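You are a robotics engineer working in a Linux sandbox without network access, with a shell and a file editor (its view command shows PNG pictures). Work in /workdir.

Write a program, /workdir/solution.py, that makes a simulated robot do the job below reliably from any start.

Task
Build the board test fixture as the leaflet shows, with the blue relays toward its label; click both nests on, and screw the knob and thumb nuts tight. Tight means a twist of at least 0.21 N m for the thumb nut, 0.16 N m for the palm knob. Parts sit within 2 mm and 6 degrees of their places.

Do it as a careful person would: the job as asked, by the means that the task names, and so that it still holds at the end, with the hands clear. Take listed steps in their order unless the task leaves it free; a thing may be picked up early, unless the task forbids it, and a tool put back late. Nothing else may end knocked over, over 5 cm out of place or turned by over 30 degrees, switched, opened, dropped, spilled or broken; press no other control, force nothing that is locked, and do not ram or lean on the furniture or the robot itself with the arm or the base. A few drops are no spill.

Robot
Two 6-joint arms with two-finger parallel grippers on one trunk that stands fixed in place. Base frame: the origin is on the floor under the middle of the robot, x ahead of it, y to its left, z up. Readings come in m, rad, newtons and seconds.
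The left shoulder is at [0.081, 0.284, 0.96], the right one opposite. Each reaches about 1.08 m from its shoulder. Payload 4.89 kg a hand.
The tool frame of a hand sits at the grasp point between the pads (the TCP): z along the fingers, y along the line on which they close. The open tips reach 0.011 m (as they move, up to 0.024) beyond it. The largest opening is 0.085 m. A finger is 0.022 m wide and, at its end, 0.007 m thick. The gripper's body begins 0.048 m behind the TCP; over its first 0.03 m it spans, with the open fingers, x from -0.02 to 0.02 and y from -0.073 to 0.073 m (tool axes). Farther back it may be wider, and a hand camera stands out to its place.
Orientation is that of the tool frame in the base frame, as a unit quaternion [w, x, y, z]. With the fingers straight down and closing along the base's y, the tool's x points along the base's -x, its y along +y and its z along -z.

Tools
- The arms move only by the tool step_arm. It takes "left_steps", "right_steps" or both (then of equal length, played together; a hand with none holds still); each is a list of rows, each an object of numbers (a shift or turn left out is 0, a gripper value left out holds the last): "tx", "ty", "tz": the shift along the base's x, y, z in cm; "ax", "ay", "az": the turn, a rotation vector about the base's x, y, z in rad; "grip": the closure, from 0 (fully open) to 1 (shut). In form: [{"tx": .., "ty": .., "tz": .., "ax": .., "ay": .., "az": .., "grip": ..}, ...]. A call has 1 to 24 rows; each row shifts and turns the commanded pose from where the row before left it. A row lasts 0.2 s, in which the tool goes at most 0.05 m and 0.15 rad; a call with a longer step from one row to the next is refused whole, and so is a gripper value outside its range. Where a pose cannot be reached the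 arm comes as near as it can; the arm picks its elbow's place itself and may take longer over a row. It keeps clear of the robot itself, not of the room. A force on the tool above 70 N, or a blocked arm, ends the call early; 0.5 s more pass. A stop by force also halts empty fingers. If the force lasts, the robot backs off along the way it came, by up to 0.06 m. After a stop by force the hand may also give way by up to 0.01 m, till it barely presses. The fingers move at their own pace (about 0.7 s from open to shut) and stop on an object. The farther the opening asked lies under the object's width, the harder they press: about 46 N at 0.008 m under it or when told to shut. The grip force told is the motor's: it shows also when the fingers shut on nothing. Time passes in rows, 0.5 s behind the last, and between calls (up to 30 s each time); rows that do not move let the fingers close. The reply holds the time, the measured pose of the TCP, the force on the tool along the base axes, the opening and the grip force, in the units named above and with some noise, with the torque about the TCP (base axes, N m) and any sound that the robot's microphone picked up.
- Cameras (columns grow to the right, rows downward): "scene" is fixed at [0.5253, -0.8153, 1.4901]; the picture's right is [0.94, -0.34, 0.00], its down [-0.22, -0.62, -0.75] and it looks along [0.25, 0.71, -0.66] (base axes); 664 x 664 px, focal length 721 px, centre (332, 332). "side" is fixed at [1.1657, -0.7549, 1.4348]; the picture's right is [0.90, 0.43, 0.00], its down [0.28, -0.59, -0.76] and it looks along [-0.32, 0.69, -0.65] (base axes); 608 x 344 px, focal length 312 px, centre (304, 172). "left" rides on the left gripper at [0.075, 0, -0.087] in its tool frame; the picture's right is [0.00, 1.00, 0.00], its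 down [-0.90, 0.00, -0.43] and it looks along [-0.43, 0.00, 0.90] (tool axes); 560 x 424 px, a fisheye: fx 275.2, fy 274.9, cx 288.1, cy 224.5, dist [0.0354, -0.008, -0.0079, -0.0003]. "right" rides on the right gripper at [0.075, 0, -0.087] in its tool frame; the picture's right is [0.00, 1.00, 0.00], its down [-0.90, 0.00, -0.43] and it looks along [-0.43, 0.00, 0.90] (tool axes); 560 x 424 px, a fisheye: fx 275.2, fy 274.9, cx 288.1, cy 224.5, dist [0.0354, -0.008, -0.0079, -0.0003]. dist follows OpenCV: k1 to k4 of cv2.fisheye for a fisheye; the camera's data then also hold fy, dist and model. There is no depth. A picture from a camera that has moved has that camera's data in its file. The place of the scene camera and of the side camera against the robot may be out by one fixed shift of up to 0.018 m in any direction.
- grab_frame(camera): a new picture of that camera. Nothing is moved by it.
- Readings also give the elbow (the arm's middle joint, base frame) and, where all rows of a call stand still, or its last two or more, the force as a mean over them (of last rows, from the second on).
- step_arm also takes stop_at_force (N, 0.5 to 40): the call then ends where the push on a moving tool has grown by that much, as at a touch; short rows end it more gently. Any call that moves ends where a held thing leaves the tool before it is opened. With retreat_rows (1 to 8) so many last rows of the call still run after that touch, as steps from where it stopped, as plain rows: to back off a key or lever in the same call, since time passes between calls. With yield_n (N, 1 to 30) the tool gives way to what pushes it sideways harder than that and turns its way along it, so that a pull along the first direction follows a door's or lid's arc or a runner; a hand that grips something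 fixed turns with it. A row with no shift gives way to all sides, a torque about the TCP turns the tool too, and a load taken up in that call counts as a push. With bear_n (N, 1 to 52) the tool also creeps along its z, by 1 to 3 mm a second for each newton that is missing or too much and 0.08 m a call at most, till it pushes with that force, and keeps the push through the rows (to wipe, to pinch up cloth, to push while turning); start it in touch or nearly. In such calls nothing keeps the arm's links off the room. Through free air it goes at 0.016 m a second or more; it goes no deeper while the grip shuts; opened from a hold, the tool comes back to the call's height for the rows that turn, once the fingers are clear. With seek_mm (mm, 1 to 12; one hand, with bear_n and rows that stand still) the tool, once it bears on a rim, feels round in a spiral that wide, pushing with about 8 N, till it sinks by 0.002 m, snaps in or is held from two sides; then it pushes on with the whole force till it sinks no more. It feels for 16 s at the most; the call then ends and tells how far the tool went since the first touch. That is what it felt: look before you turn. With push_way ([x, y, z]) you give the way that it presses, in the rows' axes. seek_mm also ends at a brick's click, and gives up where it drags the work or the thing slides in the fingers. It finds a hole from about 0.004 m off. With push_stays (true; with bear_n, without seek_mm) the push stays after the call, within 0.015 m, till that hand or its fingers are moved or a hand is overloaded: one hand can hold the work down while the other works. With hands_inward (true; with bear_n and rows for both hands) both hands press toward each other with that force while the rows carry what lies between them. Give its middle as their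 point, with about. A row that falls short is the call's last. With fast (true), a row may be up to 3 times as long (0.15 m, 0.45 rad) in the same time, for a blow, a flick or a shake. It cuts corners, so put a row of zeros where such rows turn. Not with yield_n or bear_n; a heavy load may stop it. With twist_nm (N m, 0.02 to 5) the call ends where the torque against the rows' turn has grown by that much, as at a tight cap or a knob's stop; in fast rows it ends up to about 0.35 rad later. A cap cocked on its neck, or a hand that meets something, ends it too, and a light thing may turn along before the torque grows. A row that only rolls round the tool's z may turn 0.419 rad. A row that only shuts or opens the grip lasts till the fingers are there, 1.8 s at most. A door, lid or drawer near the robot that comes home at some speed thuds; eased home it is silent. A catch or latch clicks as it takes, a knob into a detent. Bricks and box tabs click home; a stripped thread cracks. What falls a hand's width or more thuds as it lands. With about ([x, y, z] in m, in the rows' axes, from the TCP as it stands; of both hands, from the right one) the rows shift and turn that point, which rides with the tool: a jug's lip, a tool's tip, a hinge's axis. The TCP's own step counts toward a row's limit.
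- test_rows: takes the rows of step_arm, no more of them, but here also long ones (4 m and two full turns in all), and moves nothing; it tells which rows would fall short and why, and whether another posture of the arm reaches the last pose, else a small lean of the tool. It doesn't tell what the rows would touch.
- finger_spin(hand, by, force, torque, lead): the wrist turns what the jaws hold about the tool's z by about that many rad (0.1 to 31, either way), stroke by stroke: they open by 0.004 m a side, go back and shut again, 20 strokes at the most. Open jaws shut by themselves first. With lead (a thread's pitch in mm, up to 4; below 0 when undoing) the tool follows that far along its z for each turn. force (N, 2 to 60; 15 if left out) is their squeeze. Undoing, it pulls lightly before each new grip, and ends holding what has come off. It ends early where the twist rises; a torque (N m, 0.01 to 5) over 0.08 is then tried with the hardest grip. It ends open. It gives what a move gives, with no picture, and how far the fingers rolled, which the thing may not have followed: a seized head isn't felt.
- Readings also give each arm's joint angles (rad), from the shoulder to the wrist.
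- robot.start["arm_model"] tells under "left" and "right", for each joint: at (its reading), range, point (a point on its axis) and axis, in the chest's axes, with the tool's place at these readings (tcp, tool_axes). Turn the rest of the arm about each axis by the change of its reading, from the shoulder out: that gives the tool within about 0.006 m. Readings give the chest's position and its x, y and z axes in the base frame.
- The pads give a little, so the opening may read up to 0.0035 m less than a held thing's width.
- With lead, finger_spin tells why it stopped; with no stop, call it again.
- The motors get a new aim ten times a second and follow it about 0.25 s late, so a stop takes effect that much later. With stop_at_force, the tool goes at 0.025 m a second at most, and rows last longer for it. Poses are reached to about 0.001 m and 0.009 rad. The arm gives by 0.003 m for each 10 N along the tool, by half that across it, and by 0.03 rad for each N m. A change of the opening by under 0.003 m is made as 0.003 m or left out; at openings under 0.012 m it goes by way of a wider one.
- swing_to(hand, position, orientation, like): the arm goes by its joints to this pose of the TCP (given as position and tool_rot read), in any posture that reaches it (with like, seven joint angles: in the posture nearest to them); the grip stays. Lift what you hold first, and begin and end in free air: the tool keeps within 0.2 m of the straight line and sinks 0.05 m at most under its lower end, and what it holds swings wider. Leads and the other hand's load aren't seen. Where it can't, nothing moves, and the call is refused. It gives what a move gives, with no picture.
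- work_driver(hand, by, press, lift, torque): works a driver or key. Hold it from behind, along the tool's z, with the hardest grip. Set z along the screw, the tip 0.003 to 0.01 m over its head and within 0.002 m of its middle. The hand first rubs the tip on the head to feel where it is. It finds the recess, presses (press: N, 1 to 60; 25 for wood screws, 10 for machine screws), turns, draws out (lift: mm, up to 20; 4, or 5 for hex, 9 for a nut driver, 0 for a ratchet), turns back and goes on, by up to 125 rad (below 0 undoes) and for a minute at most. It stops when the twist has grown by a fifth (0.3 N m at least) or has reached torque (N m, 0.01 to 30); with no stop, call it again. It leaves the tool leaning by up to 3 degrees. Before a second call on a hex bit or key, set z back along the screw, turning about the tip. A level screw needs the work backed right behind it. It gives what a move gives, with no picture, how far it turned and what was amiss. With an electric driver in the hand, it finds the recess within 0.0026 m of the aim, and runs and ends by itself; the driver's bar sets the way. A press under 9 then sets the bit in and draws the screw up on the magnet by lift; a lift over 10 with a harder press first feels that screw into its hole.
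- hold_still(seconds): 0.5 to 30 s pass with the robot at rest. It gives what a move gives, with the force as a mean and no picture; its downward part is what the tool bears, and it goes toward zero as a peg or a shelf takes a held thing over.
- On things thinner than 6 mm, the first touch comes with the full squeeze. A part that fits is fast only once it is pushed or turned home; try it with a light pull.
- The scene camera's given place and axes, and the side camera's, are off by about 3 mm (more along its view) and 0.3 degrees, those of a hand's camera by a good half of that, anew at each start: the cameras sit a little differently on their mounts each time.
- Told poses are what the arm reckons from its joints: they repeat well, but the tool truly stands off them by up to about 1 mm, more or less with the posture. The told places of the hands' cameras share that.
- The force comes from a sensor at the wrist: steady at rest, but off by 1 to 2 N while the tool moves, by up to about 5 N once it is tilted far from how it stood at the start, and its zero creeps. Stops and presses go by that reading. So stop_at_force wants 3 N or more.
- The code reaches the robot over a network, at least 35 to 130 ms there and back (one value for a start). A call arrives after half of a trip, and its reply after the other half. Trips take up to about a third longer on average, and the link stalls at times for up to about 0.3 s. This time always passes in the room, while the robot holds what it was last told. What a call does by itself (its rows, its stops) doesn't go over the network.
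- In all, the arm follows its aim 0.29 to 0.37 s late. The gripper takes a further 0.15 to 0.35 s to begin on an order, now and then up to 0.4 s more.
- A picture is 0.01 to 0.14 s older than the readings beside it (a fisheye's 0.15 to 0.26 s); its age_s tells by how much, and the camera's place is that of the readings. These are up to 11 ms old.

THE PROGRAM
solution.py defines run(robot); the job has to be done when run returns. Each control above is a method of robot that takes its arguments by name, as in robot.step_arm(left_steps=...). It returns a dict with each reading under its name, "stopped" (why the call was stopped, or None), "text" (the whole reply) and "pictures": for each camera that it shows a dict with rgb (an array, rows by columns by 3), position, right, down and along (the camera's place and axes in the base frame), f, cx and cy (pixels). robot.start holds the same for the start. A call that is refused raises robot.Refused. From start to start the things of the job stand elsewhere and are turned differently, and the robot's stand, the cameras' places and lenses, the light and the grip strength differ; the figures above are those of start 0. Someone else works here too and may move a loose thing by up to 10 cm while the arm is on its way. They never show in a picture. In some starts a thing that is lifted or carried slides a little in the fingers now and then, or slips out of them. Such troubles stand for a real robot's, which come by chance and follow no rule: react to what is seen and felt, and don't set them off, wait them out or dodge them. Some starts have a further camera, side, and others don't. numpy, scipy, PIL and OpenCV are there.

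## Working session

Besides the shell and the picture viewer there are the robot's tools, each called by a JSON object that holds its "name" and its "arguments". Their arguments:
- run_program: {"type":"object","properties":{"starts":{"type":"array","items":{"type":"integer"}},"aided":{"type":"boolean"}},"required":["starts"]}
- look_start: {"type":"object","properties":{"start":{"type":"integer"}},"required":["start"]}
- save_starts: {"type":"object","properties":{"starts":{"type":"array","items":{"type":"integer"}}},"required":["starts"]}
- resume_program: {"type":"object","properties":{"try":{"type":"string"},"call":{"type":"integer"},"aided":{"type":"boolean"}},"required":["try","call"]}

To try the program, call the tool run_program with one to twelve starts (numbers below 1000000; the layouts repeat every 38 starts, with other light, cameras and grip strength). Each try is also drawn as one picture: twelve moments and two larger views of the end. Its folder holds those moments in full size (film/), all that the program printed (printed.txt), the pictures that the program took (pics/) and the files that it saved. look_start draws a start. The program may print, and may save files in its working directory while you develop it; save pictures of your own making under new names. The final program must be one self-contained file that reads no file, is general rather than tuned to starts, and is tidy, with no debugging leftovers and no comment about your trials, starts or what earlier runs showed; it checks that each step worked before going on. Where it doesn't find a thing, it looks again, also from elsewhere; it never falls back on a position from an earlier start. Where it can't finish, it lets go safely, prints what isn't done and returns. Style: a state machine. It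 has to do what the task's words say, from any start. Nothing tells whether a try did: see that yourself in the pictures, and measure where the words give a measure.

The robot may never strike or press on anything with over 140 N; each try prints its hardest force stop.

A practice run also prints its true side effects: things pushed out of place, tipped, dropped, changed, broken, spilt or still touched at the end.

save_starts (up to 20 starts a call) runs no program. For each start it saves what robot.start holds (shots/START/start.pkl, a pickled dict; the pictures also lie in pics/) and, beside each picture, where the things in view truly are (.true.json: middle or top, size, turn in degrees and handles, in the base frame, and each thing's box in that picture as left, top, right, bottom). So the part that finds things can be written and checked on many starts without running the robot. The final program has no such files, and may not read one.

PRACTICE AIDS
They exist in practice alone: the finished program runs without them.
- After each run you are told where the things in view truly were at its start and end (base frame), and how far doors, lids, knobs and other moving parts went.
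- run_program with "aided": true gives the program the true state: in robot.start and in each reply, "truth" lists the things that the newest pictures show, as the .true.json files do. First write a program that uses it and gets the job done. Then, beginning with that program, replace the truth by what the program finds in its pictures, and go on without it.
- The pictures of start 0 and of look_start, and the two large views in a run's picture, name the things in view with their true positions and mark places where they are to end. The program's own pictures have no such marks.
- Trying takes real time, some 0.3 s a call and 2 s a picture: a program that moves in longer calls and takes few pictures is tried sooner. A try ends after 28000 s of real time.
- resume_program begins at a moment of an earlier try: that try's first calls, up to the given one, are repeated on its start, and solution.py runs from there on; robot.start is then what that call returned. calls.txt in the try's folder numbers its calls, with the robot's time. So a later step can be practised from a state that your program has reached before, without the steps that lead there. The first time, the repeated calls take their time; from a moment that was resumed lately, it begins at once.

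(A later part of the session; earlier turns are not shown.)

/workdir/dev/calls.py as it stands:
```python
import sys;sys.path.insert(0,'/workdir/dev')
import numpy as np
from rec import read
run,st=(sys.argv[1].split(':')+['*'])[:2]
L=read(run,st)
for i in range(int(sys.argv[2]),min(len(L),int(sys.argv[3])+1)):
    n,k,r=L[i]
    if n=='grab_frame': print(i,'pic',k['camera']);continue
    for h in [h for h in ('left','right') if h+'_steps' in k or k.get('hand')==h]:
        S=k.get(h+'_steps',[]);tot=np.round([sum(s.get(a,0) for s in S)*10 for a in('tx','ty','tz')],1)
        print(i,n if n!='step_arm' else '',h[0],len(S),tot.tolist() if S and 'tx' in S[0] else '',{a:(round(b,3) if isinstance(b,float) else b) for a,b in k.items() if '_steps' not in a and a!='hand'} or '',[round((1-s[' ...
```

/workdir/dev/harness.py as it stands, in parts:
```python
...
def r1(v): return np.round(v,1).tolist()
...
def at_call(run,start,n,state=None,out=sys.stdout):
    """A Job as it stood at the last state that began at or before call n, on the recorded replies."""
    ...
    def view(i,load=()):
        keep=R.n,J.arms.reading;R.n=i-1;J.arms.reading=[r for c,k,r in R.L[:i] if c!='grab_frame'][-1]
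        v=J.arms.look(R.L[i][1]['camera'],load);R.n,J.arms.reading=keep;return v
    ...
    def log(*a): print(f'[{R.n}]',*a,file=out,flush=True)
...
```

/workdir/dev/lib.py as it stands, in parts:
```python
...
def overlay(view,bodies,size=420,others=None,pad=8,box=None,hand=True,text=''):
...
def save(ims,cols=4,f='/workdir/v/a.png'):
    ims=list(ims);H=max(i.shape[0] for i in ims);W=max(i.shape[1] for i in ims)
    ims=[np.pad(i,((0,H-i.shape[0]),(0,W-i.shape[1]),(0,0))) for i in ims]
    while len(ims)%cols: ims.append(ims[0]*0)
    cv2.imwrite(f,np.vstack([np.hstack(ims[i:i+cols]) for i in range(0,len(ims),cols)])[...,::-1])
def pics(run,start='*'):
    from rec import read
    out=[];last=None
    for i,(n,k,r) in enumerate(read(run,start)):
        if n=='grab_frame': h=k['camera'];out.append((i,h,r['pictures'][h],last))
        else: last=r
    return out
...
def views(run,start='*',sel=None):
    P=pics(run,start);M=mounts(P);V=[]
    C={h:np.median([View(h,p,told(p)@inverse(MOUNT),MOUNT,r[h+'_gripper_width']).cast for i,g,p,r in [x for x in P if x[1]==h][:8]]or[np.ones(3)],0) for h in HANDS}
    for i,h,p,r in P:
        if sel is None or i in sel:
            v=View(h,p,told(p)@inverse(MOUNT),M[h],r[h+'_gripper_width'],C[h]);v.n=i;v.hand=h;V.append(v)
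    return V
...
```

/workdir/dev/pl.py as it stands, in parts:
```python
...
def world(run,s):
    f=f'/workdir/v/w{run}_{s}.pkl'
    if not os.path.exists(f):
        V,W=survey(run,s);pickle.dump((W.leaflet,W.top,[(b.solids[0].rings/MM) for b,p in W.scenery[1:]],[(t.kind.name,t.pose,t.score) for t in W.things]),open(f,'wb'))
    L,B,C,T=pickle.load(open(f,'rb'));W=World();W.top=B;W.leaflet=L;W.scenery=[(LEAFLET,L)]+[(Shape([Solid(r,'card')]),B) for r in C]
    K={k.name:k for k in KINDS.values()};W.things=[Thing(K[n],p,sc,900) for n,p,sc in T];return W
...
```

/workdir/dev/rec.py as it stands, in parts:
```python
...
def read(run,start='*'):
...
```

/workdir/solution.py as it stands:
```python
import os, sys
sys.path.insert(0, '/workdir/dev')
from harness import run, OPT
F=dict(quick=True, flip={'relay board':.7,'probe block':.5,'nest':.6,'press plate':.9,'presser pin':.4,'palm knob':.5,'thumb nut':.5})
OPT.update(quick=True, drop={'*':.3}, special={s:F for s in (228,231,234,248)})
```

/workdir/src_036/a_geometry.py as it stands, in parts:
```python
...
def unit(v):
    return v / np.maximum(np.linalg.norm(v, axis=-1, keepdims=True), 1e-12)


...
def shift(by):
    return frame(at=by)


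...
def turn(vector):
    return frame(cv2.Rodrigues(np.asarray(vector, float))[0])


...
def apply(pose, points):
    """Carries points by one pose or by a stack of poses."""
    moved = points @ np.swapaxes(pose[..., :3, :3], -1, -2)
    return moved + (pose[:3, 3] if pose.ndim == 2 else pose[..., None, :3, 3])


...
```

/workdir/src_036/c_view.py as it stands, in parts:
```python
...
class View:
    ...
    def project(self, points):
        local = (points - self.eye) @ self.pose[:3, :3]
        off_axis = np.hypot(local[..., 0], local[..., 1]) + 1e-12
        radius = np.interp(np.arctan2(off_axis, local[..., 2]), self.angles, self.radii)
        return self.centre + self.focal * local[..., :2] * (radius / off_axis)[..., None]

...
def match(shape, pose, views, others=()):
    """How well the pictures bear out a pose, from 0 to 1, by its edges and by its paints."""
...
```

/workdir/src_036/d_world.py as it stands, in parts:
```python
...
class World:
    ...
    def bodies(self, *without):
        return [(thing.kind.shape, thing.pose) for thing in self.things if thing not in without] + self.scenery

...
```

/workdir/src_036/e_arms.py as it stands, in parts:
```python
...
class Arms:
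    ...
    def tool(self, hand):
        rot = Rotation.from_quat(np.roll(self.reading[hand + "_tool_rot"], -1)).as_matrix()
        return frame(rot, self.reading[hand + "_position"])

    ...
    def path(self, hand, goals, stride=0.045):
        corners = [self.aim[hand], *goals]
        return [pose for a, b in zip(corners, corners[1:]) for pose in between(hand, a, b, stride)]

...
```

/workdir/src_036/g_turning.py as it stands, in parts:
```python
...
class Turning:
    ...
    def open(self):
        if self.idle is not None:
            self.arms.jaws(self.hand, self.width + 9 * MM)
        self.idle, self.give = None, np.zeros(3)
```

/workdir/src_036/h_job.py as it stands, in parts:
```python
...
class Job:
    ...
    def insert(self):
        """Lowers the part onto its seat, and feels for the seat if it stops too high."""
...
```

```bash
cd /workdir && cat dev/lib.py | head -60; cat dev/see.py; cat > /tmp/a.py <<'E'
import sys;sys.path.insert(0,'dev')
from harness import *
J=at_call(36,243,331,'grasp')
print(J.part.pose.round(3))
J0=at_call(36,243,324,'choose');print(J0.part.pose.round(3))
V=J.views;print([v.n for v in V],[r1(v.eye*1e3) for v in V])
O=J.world.bodies(J.part)
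for p in (J.part.pose,J0.part.pose):
    q=fit(NEST,p,V,FREE,4*MM,O);print(match(NEST,q,V,O),[round(match(NEST,q,[v],O),2) for v in V],q[:3,2].round(2))
E
python3 /tmp/a.py; python3 dev/calls.py 36:243 322 332 | cut -c1-120
```

```text
import glob,pickle,json,time,sys
import os
for _f in sorted(glob.glob('/workdir/'+os.environ.get('SRC','src')+'/*.py')): exec(compile(open(_f).read(),_f,'exec'))
np.set_printoptions(precision=2,suppress=True,linewidth=170)
def told(p): return frame(Rotation.from_matrix(np.c_[p['right'],p['down'],p['along']]).as_matrix(),p['position'])
def truth(i):
    T={}
    for c in ['scene','left','right','side']:
        for t in json.load(open(f'/workdir/shots/{i%38}/pics/000_{c}.true.json'))['things']: T[(t['name'],tuple(t['centre']))]=t
    return list(T.values())
def overlay(view,bodies,size=420,others=None,pad=8,box=None,hand=True,text=''):
    pts=[]
    for k,(s,p) in enumerate(bodies):
        idx,pa,w=seen_edges(view,s,p,(others if others is not None else bodies[:k]+bodies[k+1:]))
        pts.append(np.c_[view.project(apply(p,s.points[idx])),w])
    pts=np.vstack(pts) if pts else np.zeros((0,3))
    if box is None:
        c=np.clip(view.project(apply(bodies[0][1],bodies[0][0].corners)),0,view.size)
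        lo,hi=c.min(0)-pad,c.max(0)+pad;m=(lo+hi)/2;r=(hi-lo).max()/2;box=(*(m-r),*(m+r))
    sc=size/(box[2]-box[0])
    im=cv2.warpAffine(view.rgb,np.array([[sc,0,-sc*box[0]],[0,sc,-sc*box[1]]]),(size,int(round(sc*(box[3]-box[1])))),flags=cv2.INTER_CUBIC)
    for x,y,w in pts: cv2.circle(im,(int((x-box[0])*sc*8),int((y-box[1])*sc*8)),8 if sc>1.5 else 4,(255,0,255) if w==1 else (0,255,255),-1,cv2.LINE_AA,3)
    cv2.putText(im,text,(4,14),0,.45,(255,255,0),1)
    return im
def save(ims,cols=4,f='/workdir/v/a.png'):
    ims=list(ims);H=max(i.shape[0] for i in ims);W=max(i.shape[1] for i in ims)
    ims=[np.pad(i,((0,H-i.shape[0]),(0,W-i.shape[1]),(0,0))) for i in ims]
    while len(ims)%cols: ims.append(ims[0]*0)
    cv2.imwrite(f,np.vstack([np.hstack(ims[i:i+cols]) for i in range(0,len(ims),cols)])[...,::-1])
def pics(run,start='*'):
    from rec import read
    out=[];last=None
    for i,(n,k,r) in enumerate(read(run,start)):
        if n=='grab_frame': h=k['camera'];out.append((i,h,r['pictures'][h],last))
        else: last=r
    return out
def mounts(P):
    M={}
    for h in HANDS:
        O=[]
        for i,g,p,r in [x for x in P if x[1]==h and x[3][h+'_gripper_width']>.084][:5]:
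            v=View(h,p,told(p)@inverse(MOUNT),MOUNT,r[h+'_gripper_width'])
            O.append((inverse(v.tool)@fit(*v.riders[0],[v],leeway((3,3,3),(.01,.01,.01)),6*MM))[:3,3])
        M[h]=shift(-np.median(O,0))@MOUNT if O else MOUNT
    return M
def views(run,start='*',sel=None):
    P=pics(run,start);M=mounts(P);V=[]
    C={h:np.median([View(h,p,told(p)@inverse(MOUNT),MOUNT,r[h+'_gripper_width']).cast for i,g,p,r in [x for x in P if x[1]==h][:8]]or[np.ones(3)],0) for h in HANDS}
    for i,h,p,r in P:
        if sel is None or i in sel:
            v=View(h,p,told(p)@inverse(MOUNT),M[h],r[h+'_gripper_width'],C[h]);v.n=i;v.hand=h;V.append(v)
    return V
def at(x,y,yaw,z=BENCH): return shift((x,y,z))@turn(Z*yaw*DEG)
def mm(g): return np.r_[g[:3]*1e3,g[3:]/DEG]
def plain(run,start,ns,width=.0851):
    """Views from the picture files of a run without the harness."""
    from rec import folder
    d=folder(run,start);F={int(os.path.basename(f).split('_')[0]):f for f in glob.glob(d+'/pics/*.png')+glob.glob(d+'/keep/*.png') if '/000_' not in f}
    def load(f):
        p=json.load(open(f[:-4]+'.json'));p['rgb']=cv2.imread(f)[...,::-1].copy();return f.split('_')[-1][:-4],p
"""see.py RUN:START size n1 n2 ...: crops round the base of the pictures at or after these calls, with the world as then known."""
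import sys;sys.path.insert(0,'/workdir/dev')
from harness import *
run,st=sys.argv[1].split(':');size=int(sys.argv[2]);ims=[]
for a in sys.argv[3:]:
    n=int(a.rstrip('o'));J=at_call(run,st,n,out=open('/dev/null','w'));i=J.pics(n,n+40)[0];v=J.view(i);B=J.world.base
    c=v.project(B.middle-.03*Z);r=.125*v.scale(B.middle);c=np.clip(c,min(r,200),v.size-min(r,200))
    ims.append(overlay(v,J.world.bodies()[:len(J.world.things)] if a.endswith('o') else [],size,box=(*(c-r),*(c+r)),text=str(i)))
save(ims,min(len(ims),3))
[[ 0.    0.5   0.87  0.69]
 [-0.    0.87 -0.5  -0.06]
 [-1.    0.    0.01  0.76]
 [ 0.    0.    0.    1.  ]]
[[ 0.18  0.5  -0.85  0.7 ]
 [-0.1   0.87  0.49 -0.07]
 [ 0.98  0.    0.21  0.76]
 [ 0.    0.    0.    1.  ]]
[329, 331] [[676.4, -122.9, 933.7], [637.6, -52.9, 933.6]]
0.8759294012666796 [np.float64(0.84), np.float64(0.91)] [ 0.87 -0.5   0.  ]
0.40920541217150364 [np.float64(0.33), np.float64(0.47)] [-0.85  0.47  0.24]
322  r 9 [0.0, 0.0, -19.0] {'stop_at_force': 4}  601.6 [0.7135, -0.0723, 0.7656] w 0.0541 35.4 [0.7, 1.0, 0.0] [-0.1, 0.
323  r 1   [66.0] 602.9 [0.7135, -0.0723, 0.7656] w 0.0664 0.2 [0.8, 1.1, -0.9] [-0.08, 0.12, 0.15]  
324  r 6 [22.5, -13.1, 21.9]   604.7 [0.7358, -0.0849, 0.7874] w 0.0659 0.2 [1.1, 1.1, -0.6] [-0.1, 0.12, 0.14]  
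325  r 3 [0.0, 0.0, 29.2]   606.5 [0.7357, -0.0849, 0.8168] w 0.0659 0.2 [1.0, 0.8, -0.7] [-0.07, 0.11, 0.11]  
326  r 1   [85.2] 608.0 [0.7358, -0.0849, 0.8167] w 0.0851 0.1 [0.7, 0.8, -0.7] [-0.07, 0.09, 0.09]  
327  r 3 [0.0, 0.0, 2.4]   609.3 [0.7359, -0.0849, 0.8188] w 0.0851 0.0 [0.5, 0.6, -0.7] [-0.04, 0.07, 0.07]  
328  r 14 [4.7, -2.1, 26.7]   612.8 [0.7406, -0.0873, 0.8456] w 0.0851 0.1 [-0.2, 0.5, -0.4] [-0.09, -0.05, -0.02]  
329 pic right
330  r 5 [-38.9, 70.0, 0.0]   614.8 [0.7023, -0.0174, 0.8457] w 0.0851 0.1 [0.4, 0.2, 0.1] [-0.04, 0.02, -0.01]  
331 pic right
332  r 1   [66.0] 617.5 [0.7023, -0.0175, 0.8458] w 0.0659 0.0 [0.6, -0.2, -0.3] [0.02, 0.06, -0.01]  
```

```bash
cd /workdir && cat > /tmp/a.py <<'E'
import sys;sys.path.insert(0,'dev')
from harness import *
ims=[]
for n in (309,331,371):
    J=at_call(36,243,n,'grasp');V=J.views[-2:]
    if n==331: V=V+[J.view(J.pics(332,340)[0]),J.view(341)]
    for v in V:
        b=[(NEST,J.part.pose if v.n!=341 else v.tool@J.plan.hold)]
        c=v.project(apply(b[0][1],NEST.corners));lo,hi=c.min(0)-8,c.max(0)+8;m=(lo+hi)/2;r=(hi-lo).max()/2
        ims.append(overlay(v,b,300,box=(*(m-r),*(m+r)),text=str(v.n)))
save(ims,4)
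E
python3 /tmp/a.py
```

```text
(no output)
```

View /workdir/v/a.png

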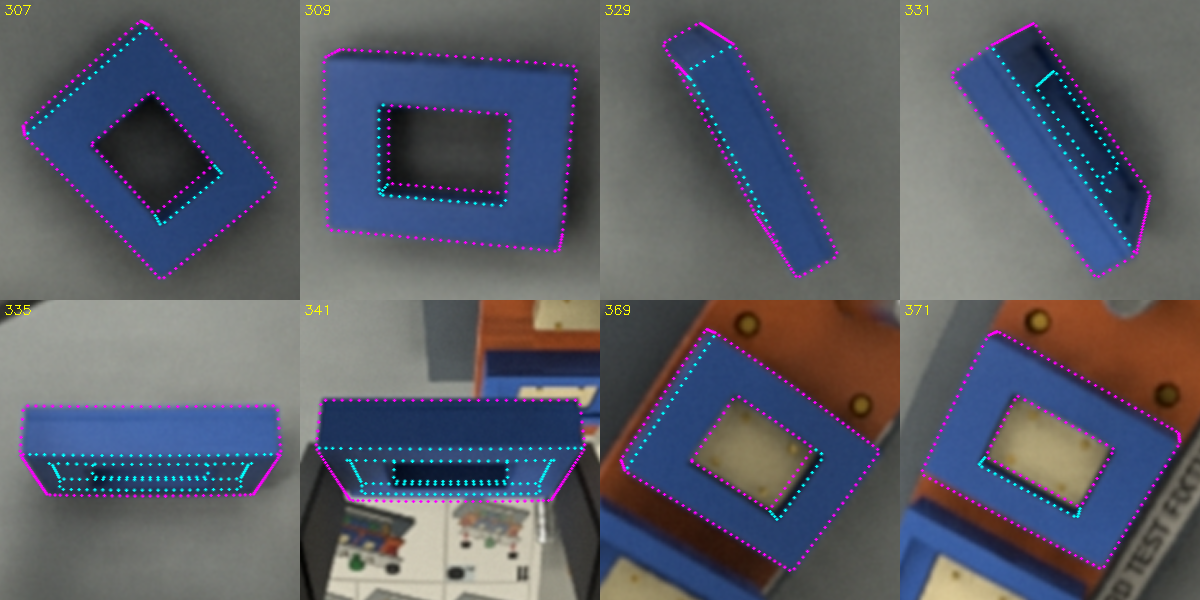

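```bash
cd /workdir && N=80 python3 dev/lg.py 36:254 | cut -c1-140| sed -n '31,52p'; echo; N=80 python3 dev/lg.py 36:241 | cut -c1-150| grep -n -i "press plate" | head -3;  N=80 python3 dev/lg.py 36:241 | cut -c1-150| awk '/press plate/{f=1} f' | head -50
```

```text
[387]   SEEK 12 [0.4, -0.6, -1.8, -0.1, -0.3, 0.1] None
[420] grasp nest [546.9, -80.1, 745.8] up1.00 s0.91 l c0.4 lean0/1 g6/6 err(-0,-0,1;1/0) 
[431]   DROP nest [734.6, -110.4, 883.7]
[439] follow > choose  []
[445] grasp nest [738.9, -103.3, 801.4] up0.98 s0.88 l c0.6 lean12/1 g6/6 err(-0,-0,0;12/12) 
[473] press_on SETBACK the nest does not click 
[475] recover SETBACK the left hand was held up 
[476] recover SETBACK the left hand was held up  3 (left hand): the held thing left the tool
[484] press_on nest [735.5, -110.2, 796.7] up1.00 s0.91  err(-0,-0,1;0/0) 
[492] press_on SETBACK the nest does not click 
[494] recover SETBACK the left hand was held up 
[502] press_on nest [734.6, -110.4, 797.0] up1.00 s0.91  err(1,1,1;0/0) 
[510] press_on SETBACK the nest does not click 
[512] recover SETBACK the left hand was held up 
[514] recover SETBACK the left hand was held up 
[522] press_on nest [735.7, -110.5, 796.6] up1.00 s0.89  err(-0,-0,1;0/0) 
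[530] press_on SETBACK the nest does not click 
[531] recover SETBACK the left hand was held up 
[532] recover SETBACK the left hand was held up  3 (left hand): the held thing left the tool
[540] press_on nest [735.4, -110.3, 797.0] up1.00 s0.91  err(-1,-0,1;0/0) 
[548] press_on SETBACK the nest does not click 
[550] recover SETBACK the left hand was held up 

34:[560] grasp press plate [662.2, -310.2, 770.0] up1.00 s0.97 r c0.1 lean0/0 g6/6 err(0,-0,1;0/0) 
35:[569]   DROP press plate [646.3, -194.3, 858.4]
37:[580] grasp press plate [647.4, -209.7, 766.7] up1.00 s0.69 l c0.1 lean3/2 g6/6 err(-1,-1,1;4/3) 
[560] grasp press plate [662.2, -310.2, 770.0] up1.00 s0.97 r c0.1 lean0/0 g6/6 err(0,-0,1;0/0) 
[569]   DROP press plate [646.3, -194.3, 858.4]
[574] follow > choose  []
[580] grasp press plate [647.4, -209.7, 766.7] up1.00 s0.69 l c0.1 lean3/2 g6/6 err(-1,-1,1;4/3) 
[593] follow > choose  [([879.7, -199.9, 749.5], 0.66)]
[597] push press plate [881.2, -198.3, 738.4] up-1.00 s0.67  ERR(223,-3,-24;180/30) 
[602] push > choose  
[609] choose press plate [884.0, -214.0, 738.4] up-1.00 s0.67  ERR(226,-19,-24;180/30) 
[613] push press plate [880.3, -168.4, 738.6] up-1.00 s0.67  ERR(222,27,-23;180/30) 
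[618] push > choose  
[624] choose press plate [883.5, -186.1, 738.6] up-1.00 s0.67  ERR(225,9,-23;180/30) 
[628] choose press plate [880.4, -151.5, 749.5] up1.00 s0.66  ERR(222,44,-13;0/30) 
[633] push press plate [881.8, -192.7, 738.1] up-1.00 s0.63  ERR(224,2,-24;180/30) 
[638] push > choose  
[645] choose press plate [884.2, -206.5, 738.1] up-1.00 s0.63  ERR(226,-12,-24;180/30) 
[649] choose press plate [880.9, -131.2, 749.5] up1.00 s0.66  ERR(223,64,-13;0/30) 
[653] push press plate [881.5, -175.9, 738.0] up-1.00 s0.66  ERR(224,19,-24;180/30) 
[658] push > choose  
[664] choose press plate [884.0, -189.6, 738.0] up-1.00 s0.66  ERR(226,5,-24;180/30) 
[668] choose press plate [881.6, -127.0, 749.2] up1.00 s0.66  ERR(224,68,-13;0/30) 
[672] push press plate [881.7, -188.8, 737.7] up-1.00 s0.64  ERR(224,6,-24;180/30) 
[677] push > choose  
[684] choose press plate [883.4, -178.9, 737.7] up-1.00 s0.64  ERR(225,16,-24;180/30) 
[691] choose press plate [878.2, 11.4, 749.1] up1.00 s0.68  ERR(220,206,-13;0/30) 
[703] follow > choose  [([880.9, -148.1, 750.6], 0.61), ([882.7, -200.0, 749.3], 0.59)]
[708] choose press plate [880.9, -148.1, 750.6] up1.00 s0.61  ERR(223,47,-11;1/30) 
[712] push press plate [881.8, -194.0, 737.9] up-1.00 s0.65  ERR(224,1,-24;180/30) 
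[717] push > choose  
[724] choose press plate [883.6, -184.2, 737.9] up-1.00 s0.65  ERR(226,11,-24;180/30) 
[728] choose press plate [881.5, -159.1, 749.4] up1.00 s0.65  ERR(223,36,-13;0/30) 
[730] follow > choose  [([881.1, -140.7, 749.5], 0.66)]
[734] push press plate [879.3, -140.7, 755.1] up1.00 s0.57  ERR(221,54,-7;0/30) 
[739] push > choose  
[746] choose press plate [880.7, -148.6, 755.1] up1.00 s0.57  ERR(223,46,-7;0/30) 
[750] push press plate [881.1, -192.1, 738.2] up-1.00 s0.64  ERR(223,3,-24;180/30) 
[755] push > choose  
[762] push press plate [887.6, -205.9, 757.5] up1.00 s0.58  ERR(230,-11,-5;0/30) 
[767] push > choose  
[774] choose press plate [884.1, -186.3, 757.5] up1.00 s0.58  ERR(226,9,-5;0/30) 
[778] choose press plate [881.5, -133.5, 749.1] up1.00 s0.65  ERR(224,61,-13;0/30) 
[782] choose press plate [882.2, -204.1, 748.3] up1.00 s0.66  ERR(224,-9,-14;0/30) 
[786] choose press plate [880.5, -157.6, 749.5] up1.00 s0.68  ERR(223,37,-13;0/30) 
[792] choose press plate [880.8, -191.8, 749.7] up1.00 s0.69  ERR(223,3,-12;0/30) 
[796] choose press plate [881.2, -133.4, 749.3] up1.00 s0.68  ERR(223,62,-13;0/30)  | 30) cpu242 t1528 real25 
```

```bash
cd /workdir && python3 dev/calls.py 36:241 584 594 | cut -c1-170; cat > /tmp/a.py <<'E'
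import sys;sys.path.insert(0,'dev')
from harness import *
J=at_call(36,241,597,'push')
P=J.pics(588,597);print(P)
ims=[overlay(J.view(i),[(PRESS_PLATE,J.part.pose)],560,box=(0,0,560,424),text=str(i)) for i in P[:4]]
save(ims,2)
E
python3 /tmp/a.py
```

```text
584 pic left
585  l 7 [0.4, -0.2, -35.2] {'stop_at_force': 6}  1038.6 [0.648, -0.21, 0.7754] w 0.0518 0.0 [0.2, -0.7, 1.3] [0.09, 0.03, -0.02]  
586  l 1   [30.0] 1040.1 [0.648, -0.2099, 0.7755] w 0.04 41.5 [0.0, -0.5, 1.7] [0.12, 0.02, -0.04]  
587  l 6 [0.0, 0.0, 30.0] {'stop_at_force': 12}  1042.4 [0.6477, -0.2098, 0.8055] w 0.04 42.0 [0.4, -0.9, -0.4] [0.12, 0.06, -0.07]  
588  l 3 [0.0, 0.0, 36.3]   1043.5 [0.6479, -0.2097, 0.8421] w 0.0301 0.1 [0.2, -0.7, 0.7] [0.1, 0.04, -0.04] stopped in row 3 (left hand): the held thing left the tool; 
589  l 3 [0.0, 0.0, 20.0]   1044.9 [0.6478, -0.2096, 0.8617] w 0.0301 0.0 [0.2, -0.6, 0.5] [0.08, 0.06, -0.05]  
590  l 3 [0.0, 0.0, 16.1]   1046.4 [0.6477, -0.2096, 0.8781] w 0.0301 0.0 [0.5, -0.5, 0.9] [0.07, 0.08, -0.04]  
591  l 18 [-287.8, 499.6, 242.0]   1050.8 [0.3596, 0.2896, 1.1191] w 0.0301 0.0 [0.0, -1.0, 1.1] [0.15, 0.01, -0.04]  
592  r 16 [369.9, 334.5, -209.5]   1054.7 [0.6992, -0.2655, 0.9093] w 0.0851 0.0 [-0.9, 1.1, -0.5] [-0.17, -0.14, 0.0]  
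593 pic right
594  r 9 [169.1, 14.2, -78.4]   1059.7 [0.8689, -0.2514, 0.8312] w 0.0851 0.0 [-1.1, 0.9, -0.5] [-0.15, -0.16, -0.01]  
[593, 595, 597]
```

View /workdir/v/a.png

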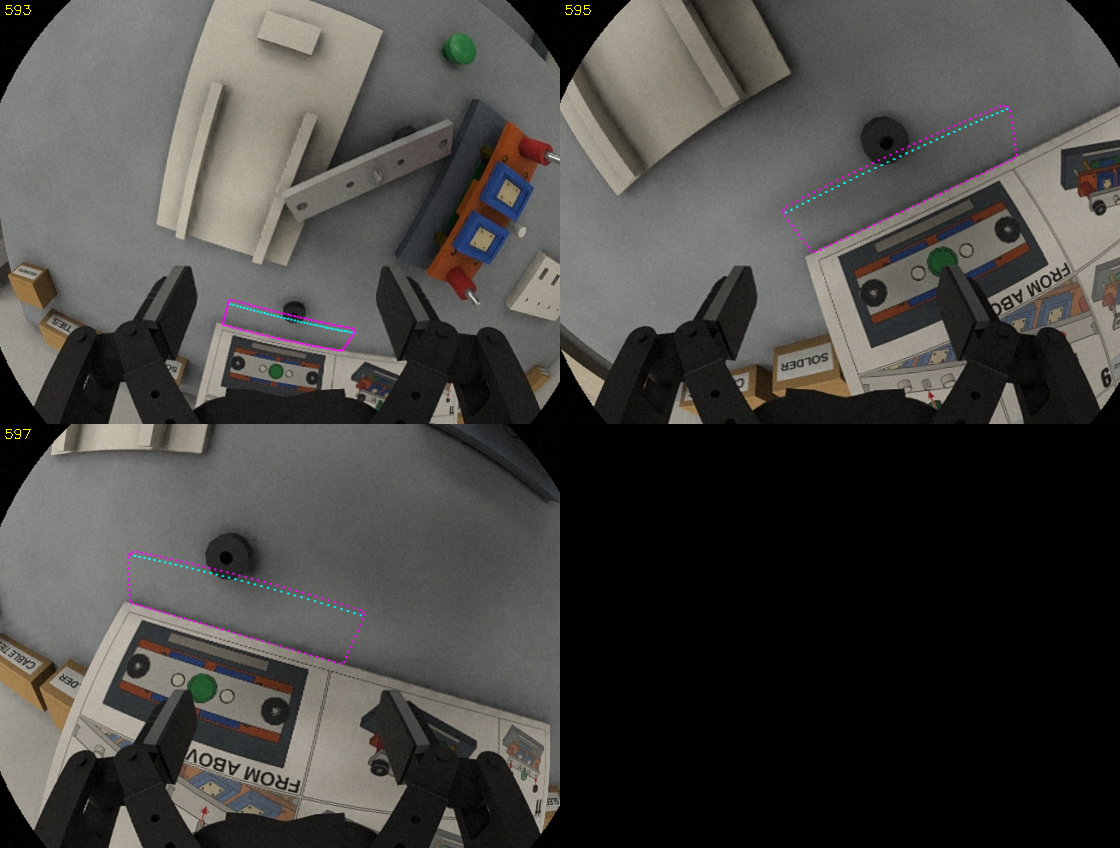

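```bash
cd /workdir && python3 dev/calls.py 36:254 429 432 | cut -c1-150; python3 dev/calls.py 36:254 449 477 | cut -c1-150; grep -n "clicks\|HEARD\|sits.*block" runs/036_start254/log.txt | cut -c1-100 | sed -n 8,22p; python3 - <<'E'
import sys;sys.path.insert(0,'dev')
from rec import read
L=read(36,254)
for i,(c,k,r) in enumerate(L):
    if r.get('heard'): print(i,r['heard'],end='; ')
print()
last=None
for i,(c,k,r) in enumerate(L):
    if 385<i<505 and r.get('truth'):
        t=[(t['name'][:7],[round(x*1000) for x in t['centre']],t['tilt']) for t in r['truth'] if t['name'] in('nest','probe block','probe plate')]
        if t!=last: print(i,t)
        last=t
E
```

```text
429  l 10 [207.9, 2.1, 46.7]   771.8 [0.7553, -0.0778, 0.8832] w 0.054 40.0 [0.0, 0.1, -0.7] [-0.05, -0.02, 0.0]  
430 pic left
431  l 3 [-21.1, -32.7, 0.2]  [66.0] 773.6 [0.7346, -0.1104, 0.8837] w 0.0664 0.1 [-0.5, 0.3, 0.5] [-0.07, -0.05, 0.0]  
432  l 1   [44.0] 774.8 [0.7345, -0.1105, 0.8842] w 0.0444 0.1 [0.1, 0.1, 0.7] [-0.04, 0.01, 0.0]  
449 pic left
450  l 7 [0.1, -0.1, -34.8] {'stop_at_force': 6}  812.9 [0.7411, -0.1006, 0.8176] w 0.0664 0.0 [0.4, 0.1, 0.4] [0.0, 0.01, -0.01]  
451  l 1   [44.0] 814.2 [0.7411, -0.1006, 0.8177] w 0.054 39.7 [0.2, 0.3, 0.5] [-0.05, -0.02, 0.0]  
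452  l 6 [0.0, 0.0, 30.0] {'stop_at_force': 12}  816.5 [0.7411, -0.1002, 0.8482] w 0.054 39.4 [-0.1, -0.1, -0.9] [-0.02, -0.03, 0.0]  
453  l 3 [0.0, 0.0, 35.1]   818.0 [0.7407, -0.1003, 0.8832] w 0.054 39.6 [-0.6, 0.3, -0.5] [-0.05, -0.1, 0.01]  
454  l 5 [15.3, 22.4, 0.1]   819.6 [0.756, -0.0783, 0.883] w 0.054 40.0 [-0.7, -0.1, -0.5] [0.0, -0.12, 0.01]  
455 pic left
456  l 4 [-21.6, -32.5, 0.6]   821.5 [0.7345, -0.1104, 0.8839] w 0.054 39.4 [0.5, 0.0, 0.6] [0.0, 0.07, 0.0]  
457  l 5 [-0.0, -0.1, -56.8] {'stop_at_force': 8}  824.8 [0.7341, -0.1107, 0.8266] w 0.054 39.9 [0.0, 0.3, 0.1] [-0.06, 0.0, 0.0]  
458 pic left
459  l 3 [0.4, 0.2, -2.5]   826.5 [0.7343, -0.1107, 0.825] w 0.054 39.1 [0.2, 0.5, 0.1] [-0.07, 0.01, 0.0]  
460  l 8 [0.0, 0.0, -17.9] {'stop_at_force': 8}  828.4 [0.7345, -0.1108, 0.8139] w 0.054 39.3 [-0.3, 0.3, 0.8] [-0.08, -0.02, 0.0] stopped in row 7 (l
461  l 4  {'bear_n': 18, 'push_way': [0, 0, -1]}  829.9 [0.7347, -0.1108, 0.8139] w 0.054 39.7 [-3.6, 3.1, 18.2] [0.0, 0.23, -0.02]  
462  l 4  {'bear_n': 28, 'push_way': [0, 0, -1]}  831.4 [0.7349, -0.111, 0.8138] w 0.054 39.3 [-5.9, 4.6, 26.9] [-0.02, 0.19, -0.07]  
463  l 4  {'bear_n': 36, 'push_way': [0, 0, -1]}  832.9 [0.735, -0.1111, 0.8136] w 0.054 39.6 [-7.9, 5.6, 35.0] [-0.02, 0.08, -0.07]  
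464  l 1   [66.0] 835.2 [0.7359, -0.1119, 0.8135] w 0.0664 0.0 [0.3, 0.9, -0.5] [-0.15, 0.02, 0.0]  
465  l 6 [0.0, 0.0, 30.0]   837.1 [0.7346, -0.1106, 0.823] w 0.0664 0.0 [0.0, 0.5, -0.9] [-0.07, -0.03, -0.01]  
466  l 1   [43.0] 838.8 [0.7345, -0.111, 0.8245] w 0.0432 0.2 [-0.1, 0.3, 0.4] [-0.1, 0.03, 0.0]  
467  l 3 [0.0, 0.0, 18.6]   840.2 [0.7348, -0.1107, 0.8422] w 0.0432 0.1 [0.0, 0.4, -0.1] [-0.08, 0.0, -0.01]  
468  l 3 [-0.1, 0.4, 0.5]   841.5 [0.7349, -0.1108, 0.8424] w 0.0432 0.0 [-0.7, 0.0, 0.1] [-0.03, -0.12, 0.0]  
469  l 3 [-0.2, 0.2, -3.7] {'stop_at_force': 8}  842.8 [0.7347, -0.1107, 0.8395] w 0.0432 0.0 [-0.1, -0.2, 0.1] [0.02, -0.04, -0.01]  
470  l 11 [0.0, 0.0, -24.0] {'stop_at_force': 8}  845.1 [0.7348, -0.1105, 0.8242] w 0.0432 0.0 [-0.2, 1.3, 0.9] [-0.18, -0.05, 0.02] stopped in row 9 
471  l 4  {'bear_n': 25, 'push_way': [0, 0, -1]}  847.2 [0.7348, -0.1108, 0.8238] w 0.0424 9.0 [-2.7, 2.4, 24.4] [-0.07, 0.13, 0.02]  
472  l 4  {'bear_n': 40, 'push_way': [0, 0, -1]}  848.6 [0.7346, -0.111, 0.8237] w 0.0428 10.2 [-6.6, 4.9, 40.3] [0.03, 0.27, 0.04]  
473  l 4  {'bear_n': 52, 'push_way': [0, 0, -1]}  851.0 [0.7331, -0.1146, 0.8228] w 0.0396 21.5 [-12.5, -3.1, 53.2] [-0.55, 0.8, -0.01]  
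474  l 1   [47.6] 853.1 [0.7338, -0.115, 0.8237] w 0.0472 0.0 [-0.4, -0.2, 0.6] [-0.02, -0.04, 0.0]  
475  l 3 [0.0, 0.0, 18.7]   855.1 [0.7353, -0.1124, 0.823] w 0.0456 3.9 [-1.1, -2.5, 17.2] [-0.2, 0.05, 0.02]  
476  l 3 [0.0, 0.0, 18.8]   856.2 [0.7343, -0.11, 0.8314] w 0.0476 0.1 [0.4, 0.4, 0.2] [-0.07, 0.05, -0.02] stopped in row 3 (left hand): the held thi
477  l 3 [0.0, 0.0, 10.3]   857.5 [0.7345, -0.1099, 0.8416] w 0.0476 0.2 [0.5, 0.3, -0.6] [-0.08, 0.05, -0.01]  
115:[363] insert > release h0.2 clicks0 
125:[388] insert > release h-1.8 clicks0 
126:[391]   sits True probe block 1 0.63 empty [0.0] err(1,-1,0;0/0)
133:[411] insert > release h-0.3 clicks0 
134:[414]   sits True probe block 1 0.79 empty [] err(1,-0,-0;0/0)
148:[460] insert > push_home h-0.4 clicks0 
152:[463] push_home > release h-0.7 clicks0 
43 thud; 97 thud; 
386 [('probe p', [713, -97, 787], 180), ('probe b', [490, 139, 749], 0), ('probe b', [733, -109, 800], 1)]
387 [('probe p', [712, -96, 787], 180), ('probe b', [490, 139, 749], 0), ('probe b', [734, -110, 790], 1)]
389 [('probe p', [712, -96, 787], 180), ('probe b', [490, 139, 749], 0), ('probe b', [734, -110, 790], 0)]
403 [('probe p', [712, -96, 787], 180), ('probe b', [489, 139, 779], 0), ('probe b', [734, -110, 790], 0)]
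404 [('probe p', [712, -96, 787], 180), ('probe b', [490, 139, 809], 0), ('probe b', [734, -110, 790], 0)]
405 [('probe p', [712, -96, 787], 180), ('probe b', [707, -58, 871], 1), ('probe b', [734, -110, 790], 0)]
406 [('probe p', [712, -96, 787], 180), ('probe b', [707, -58, 870], 1), ('probe b', [734, -110, 790], 0)]
407 [('probe p', [712, -96, 787], 180), ('probe b', [690, -83, 818], 1), ('probe b', [734, -110, 790], 0)]
408 [('probe p', [712, -96, 787], 180), ('probe b', [691, -82, 805], 2), ('probe b', [734, -110, 790], 0)]
410 [('probe p', [712, -96, 787], 180), ('probe b', [690, -82, 803], 2), ('probe b', [734, -110, 790], 0)]
411 [('probe p', [712, -96, 787], 180), ('probe b', [690, -82, 790], 2), ('probe b', [734, -110, 790], 0)]
412 [('probe p', [712, -96, 787], 180), ('probe b', [690, -82, 790], 0), ('probe b', [734, -110, 790], 0)]
460 [('probe p', [713, -96, 787], 180), ('probe b', [691, -82, 790], 0), ('probe b', [734, -110, 790], 0)]
461 [('probe p', [713, -96, 787], 180), ('probe b', [691, -82, 790], 0), ('probe b', [734, -111, 790], 0)]
462 [('probe p', [713, -97, 787], 180), ('probe b', [691, -83, 790], 0), ('probe b', [735, -111, 790], 0)]
473 [('probe p', [713, -97, 787], 180), ('probe b', [691, -82, 790], 0), ('probe b', [736, -110, 790], 1)]
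474 [('probe p', [714, -96, 787], 180), ('probe b', [691, -82, 790], 0), ('probe b', [736, -110, 790], 0)]
476 [('probe p', [713, -96, 787], 180), ('probe b', [691, -82, 790], 0), ('probe b', [736, -110, 790], 0)]
489 [('probe p', [714, -96, 787], 180), ('probe b', [691, -82, 790], 0), ('probe b', [736, -110, 790], 0)]
492 [('probe p', [713, -97, 787], 180), ('probe b', [691, -83, 790], 0), ('probe b', [735, -111, 790], 0)]
493 [('probe p', [713, -97, 787], 179), ('probe b', [691, -82, 790], 1), ('probe b', [735, -111, 790], 1)]
494 [('probe p', [713, -96, 787], 180), ('probe b', [691, -82, 790], 0), ('probe b', [734, -111, 790], 0)]
```

```bash
cd /workdir && cat > /tmp/a.py <<'E'
import sys;sys.path.insert(0,'dev')
from harness import *
ims=[]
for n in (295,347):
    J=at_call(36,254,n,'grasp');V=J.views[-1:]+[J.view(J.pics(n+1,n+10)[0])]
    for v in V:
        # rectified top view
        xs,ys=np.meshgrid(np.arange(-95,95,.25),np.arange(-40,40,.25))
        P=apply(J.part.pose,np.stack([xs,-ys,8+0*xs],-1).reshape(-1,3)*MM)
        px=v.project(P).reshape(xs.shape+(2,)).astype(np.float32)
        im=cv2.remap(v.rgb,px,None,cv2.INTER_CUBIC);cv2.putText(im,str(v.n),(4,14),0,.5,(255,255,0),1);ims.append(im)
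save(ims,2)
E
python3 /tmp/a.py
```

```text
(no output)
```

View /workdir/v/a.png

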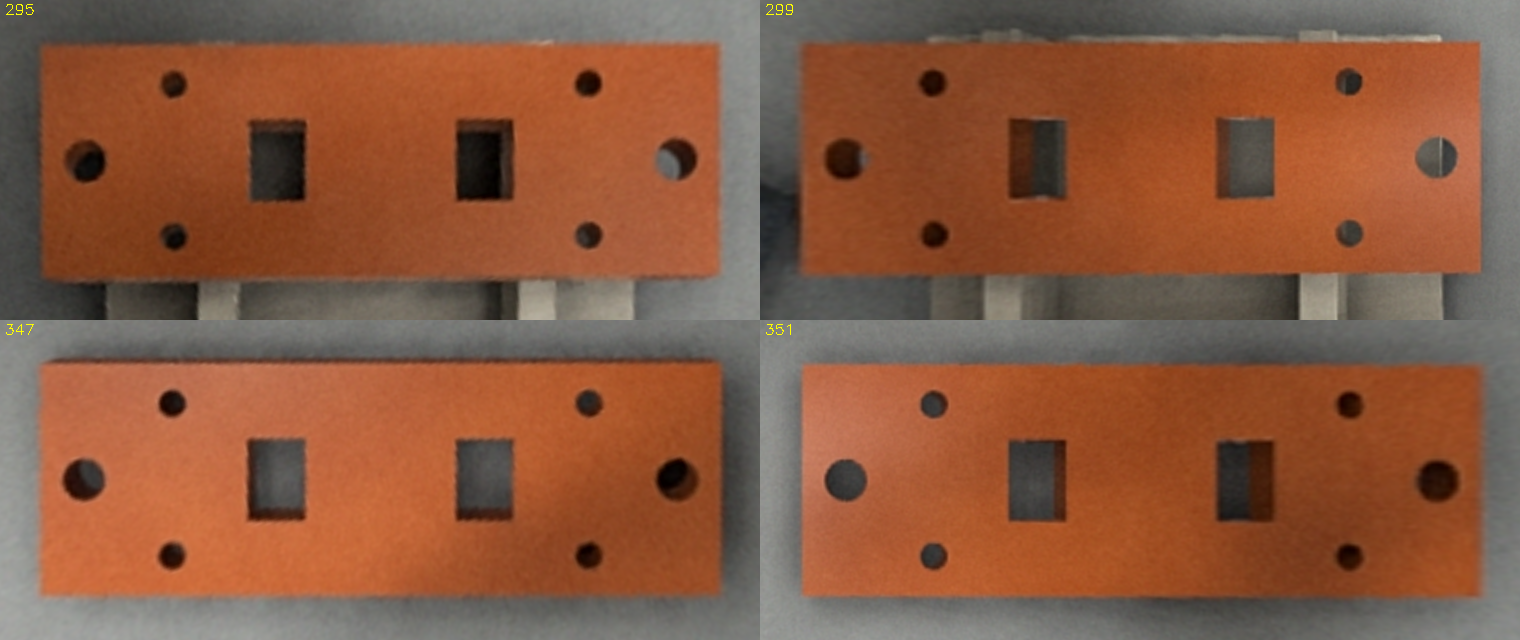

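```bash
cd /workdir && grep -l "sits True probe plate.*/1[78][0-9])" runs/*/log.txt; cat > /tmp/a.py <<'E'
import sys;sys.path.insert(0,'dev')
from harness import *
import re
for f in sorted(glob.glob('runs/0[23]*/log.txt')):
    d=os.path.dirname(f)
    if not os.path.isdir(d+'/keep'): continue
    run,st=re.findall(r'\d+',d)
    for l in open(f):
        m=re.match(r'\[(\d+)\] study > (\w+) nest .* up(\S+) s',l)
        if m and abs(float(m[3]))<.9:
            n=int(m[1]);J=at_call(int(run),int(st),n,m[2]);V=J.views[-2:]+[J.view(J.pics(n+1,n+12)[0])]
            O=J.world.bodies(J.part);p=J.part.pose;q=p@shift(NEST.middle)@turn(Y*np.pi)@shift(-NEST.middle)
            print(run,st,n,m[3],[([round(float(match(NEST,x,[v],O)),2) for x in(p,q)],round(float(unit(v.eye-J.part.middle)@p[:3,2]),2)) for v in V])
E
python3 /tmp/a.py; sed -n 1,95p src/f_space.py
```

```text
runs/036_start254/log.txt
027 185 419 0.69 [([0.85, 0.77], 0.83), ([0.87, 0.84], 0.41), ([0.87, 0.92], 1.0)]
036 228 389 -0.00 [([0.89, 0.86], -0.32), ([0.85, 0.85], -0.2), ([0.76, 0.81], -0.96)]
036 228 411 -0.00 [([0.91, 0.87], -0.17), ([0.86, 0.87], 0.27), ([0.74, 0.72], 0.96)]
036 234 577 -0.00 [([0.91, 0.83], -0.3), ([0.83, 0.81], 0.08), ([0.48, 0.48], -0.96)]
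036 234 600 -0.17 [([0.03, 0.04], -0.45), ([0.02, 0.01], -0.41), ([0.03, 0.03], -0.21)]
036 234 674 0.00 [([0.86, 0.87], 0.17), ([0.86, 0.77], -0.26), ([0.34, 0.46], 0.93)]
036 239 422 0.77 [([0.85, 0.73], 0.66), ([0.89, 0.84], 0.92), ([0.79, 0.77], 1.0)]
036 243 331 0.00 [([0.84, 0.86], 0.08), ([0.91, 0.89], -0.3), ([0.84, 0.91], 0.26)]
036 246 356 -0.87 [([0.91, 0.7], -0.67), ([0.91, 0.76], -0.88), ([0.9, 0.81], -0.99)]
036 246 380 0.00 [([0.91, 0.9], 0.21), ([0.92, 0.83], -0.23), ([0.89, 0.88], 0.93)]


# ---------------------------------------------------------------- keeping clear

MAP_CORNER, MAP_SIZE = np.array([0.0, -1.2]), np.array([1440, 2040])
PARKED = {"left": tool_pose((0.36, 0.29, 1.12)), "right": tool_pose((0.33, -0.6, 1.12), -0.9)}
TRUNK_FRONT, TRUNK_HALF_WIDTH = 0.105, 0.48
ROOM_WALLS = np.array([[1, 0, 0, BENCH_HALVES[0]], [0, -1, 0, BENCH_HALVES[1]]])


class Space:
    """A map of heights over the bench, in cells of a millimetre, and the walls round it."""

    def __init__(self, world, *without):
        self.height, self.grown = np.full(MAP_SIZE, BENCH, np.float32), {}
        self.walls, self.berth = [], world.berth
        bodies = world.bodies(*without)
        if world.top is not None:
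            self.walls = ROOM_WALLS @ inverse(world.top)
            bodies += [(LEAFLET, world.leaflet @ shift((side * 6 * MM, -8 * MM, 0))) for side in (1, -1)]
        for shape, pose in bodies:
            for solid in shape.solids:
                self._add(solid, pose)

    def _add(self, solid, pose):
        cells = self._cells(apply(pose, solid.corners))
        spots = grid(*(np.arange(low, high + 1) for low, high in zip(cells.min(0), cells.max(0))))
        above = np.c_[MAP_CORNER + spots * MM, np.full(len(spots), 2)]
        top = 2 - solid.entry(apply(inverse(pose), above), -pose[2, :3])
        self.height[tuple(spots.T)] = np.maximum(self.height[tuple(spots.T)], top)

    @staticmethod
    def _cells(points):
        return np.clip(np.rint((points[..., :2] - MAP_CORNER) / MM).astype(int), 0, MAP_SIZE - 1)

    def under(self, points, margin):
        """The greatest height within so many mm of each point."""
        coarse = max(1, margin // 5)
        if margin not in self.grown:
            pooled = cv2.dilate(self.height, np.ones((coarse, coarse)), anchor=(0, 0))[::coarse, ::coarse]
            disc = cv2.getStructuringElement(cv2.MORPH_ELLIPSE, (2 * (margin // coarse) + 1,) * 2)
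            self.grown[margin] = cv2.dilate(pooled, disc)
        cells = self._cells(points) // coarse
        return self.grown[margin][cells[..., 0], cells[..., 1]]

    def lift(self, points, margin):
        """How far some points must rise to lie over everything within the margin."""
        return (self.under(points, margin) - points[..., 2]).max(-1)

    def strain(self, hand, tools):
        """How awkward tool poses are for an arm; infinite where it cannot or must not take them."""
        arm = Posture(hand, tools)
        housings = np.stack([arm.wrist, arm.bend, (arm.bend + arm.forearm) / 2, arm.forearm], -2)
        bulk = np.concatenate([housings, apply(tools, np.array([[0, 0, -0.15], [0.04, 0, -0.135]]))], -2)
        from_trunk = np.maximum(bulk[..., 0] - TRUNK_FRONT, np.abs(bulk[..., 1]) - TRUNK_HALF_WIDTH)
        room = np.min([from_trunk, *(bulk @ wall[:3] + wall[3] for wall in self.walls)], (0, -1)) - self.berth
        links = np.concatenate([bulk, 0.75 * housings + 0.25 * ARM_AXIS[hand]], -2)
        idle = np.min([np.linalg.norm((links - place)[..., :2], axis=-1).min(-1) - radius for place, radius in
                       ((PARKED[OTHER[hand]][:3, 3], 0.18), (ARM_AXIS[OTHER[hand]], 0.33))], 0)
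        lean = np.arccos(np.clip(-tools[..., 2, 2], -1, 1))
        allowed = ((arm.slack > 5 * MM) & (np.abs(arm.roll) < ROLL_LIMIT) & (room > 0.012) & (idle > 0)
                   & (lean < 56 * DEG) & (self.lift(bulk, 60) < -0.06))
        cost = ((lean / 0.5) ** 2 + 0.5 * lean + 0.04 * arm.roll ** 2 + np.maximum(-tools[..., 2, 0], 0)
                + ramp(arm.slack, 0.03, 0) + ramp(room, 0.06, 0) + ramp(np.abs(arm.roll), 2.6, ROLL_LIMIT))
        return np.where(allowed, cost, np.inf)

    def viewpoint(self, hands, target, offset, earlier):
        """A hand and a tool pose that see a target at an offset in the tool's axes, and unlike earlier views."""
        options, outline = [], np.vstack([cloud(hand_shape(width), 0.02) for width in (0, OPEN)])
        for hand in hands:
            outward = np.arctan2(*(target - ARM_AXIS[hand])[1::-1])
            tools = np.array([tool_pose(target, outward + heading, turn(Z * (outward + way))[:3, 1] * -lean)
                              for lean, way, heading in grid((0, 12, 24, 36, 48), (0, 50, -50), (0, 40, -40)) * DEG])
            tools = tools @ shift(-np.asarray(offset))
            lift = np.maximum(self.lift(apply(tools, outline), 25) + 0.018, 0)
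            tools[:, 2, 3] += lift
            to_eye = unit((tools @ MOUNT)[:, :3, 3] - target)
            sight = target + to_eye[:, None] * np.arange(0.035, 0.15, 0.005)[:, None]
            cost = 0.4 * self.strain(hand, tools) + 12 * lift + (self.lift(sight, 5) > 0)
            for view in earlier:
                cost += 3 * ramp(np.linalg.norm(to_eye - unit(view.eye - target), axis=1), 0.3, 0.1)
            options += zip(cost + np.linalg.norm(target - ARM_AXIS[hand]), [hand] * len(tools), tools)
        cost, hand, tool = min(options, key=lambda option: option[0])
        return (hand, tool) if np.isfinite(cost) else None

    def route(self, hand, start, goal, outline):
        """Poses from over one pose to over another that keep an outline, in the tool's axes, well clear."""
        tools = np.array([start, *between(hand, start, goal, 0.04)])
        points = apply(tools, outline)
        lift = np.maximum(self.lift(points, 25) + 0.018, BENCH + 0.06 - points[..., 2].min(1))
        needed = np.pad(tools[:, 2, 3] + np.maximum(lift, 0), 1, "edge")
        beside = np.minimum(np.maximum(needed[2:], needed[:-2]), (tools[:, 2, 3] + lift).max())
        needed = np.maximum(needed[1:-1], beside)
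        tools[:, 2, 3] = np.minimum(np.maximum.accumulate(needed), np.maximum.accumulate(needed[::-1])[::-1])
        return [within_reach(hand, tool) for tool in tools]
```

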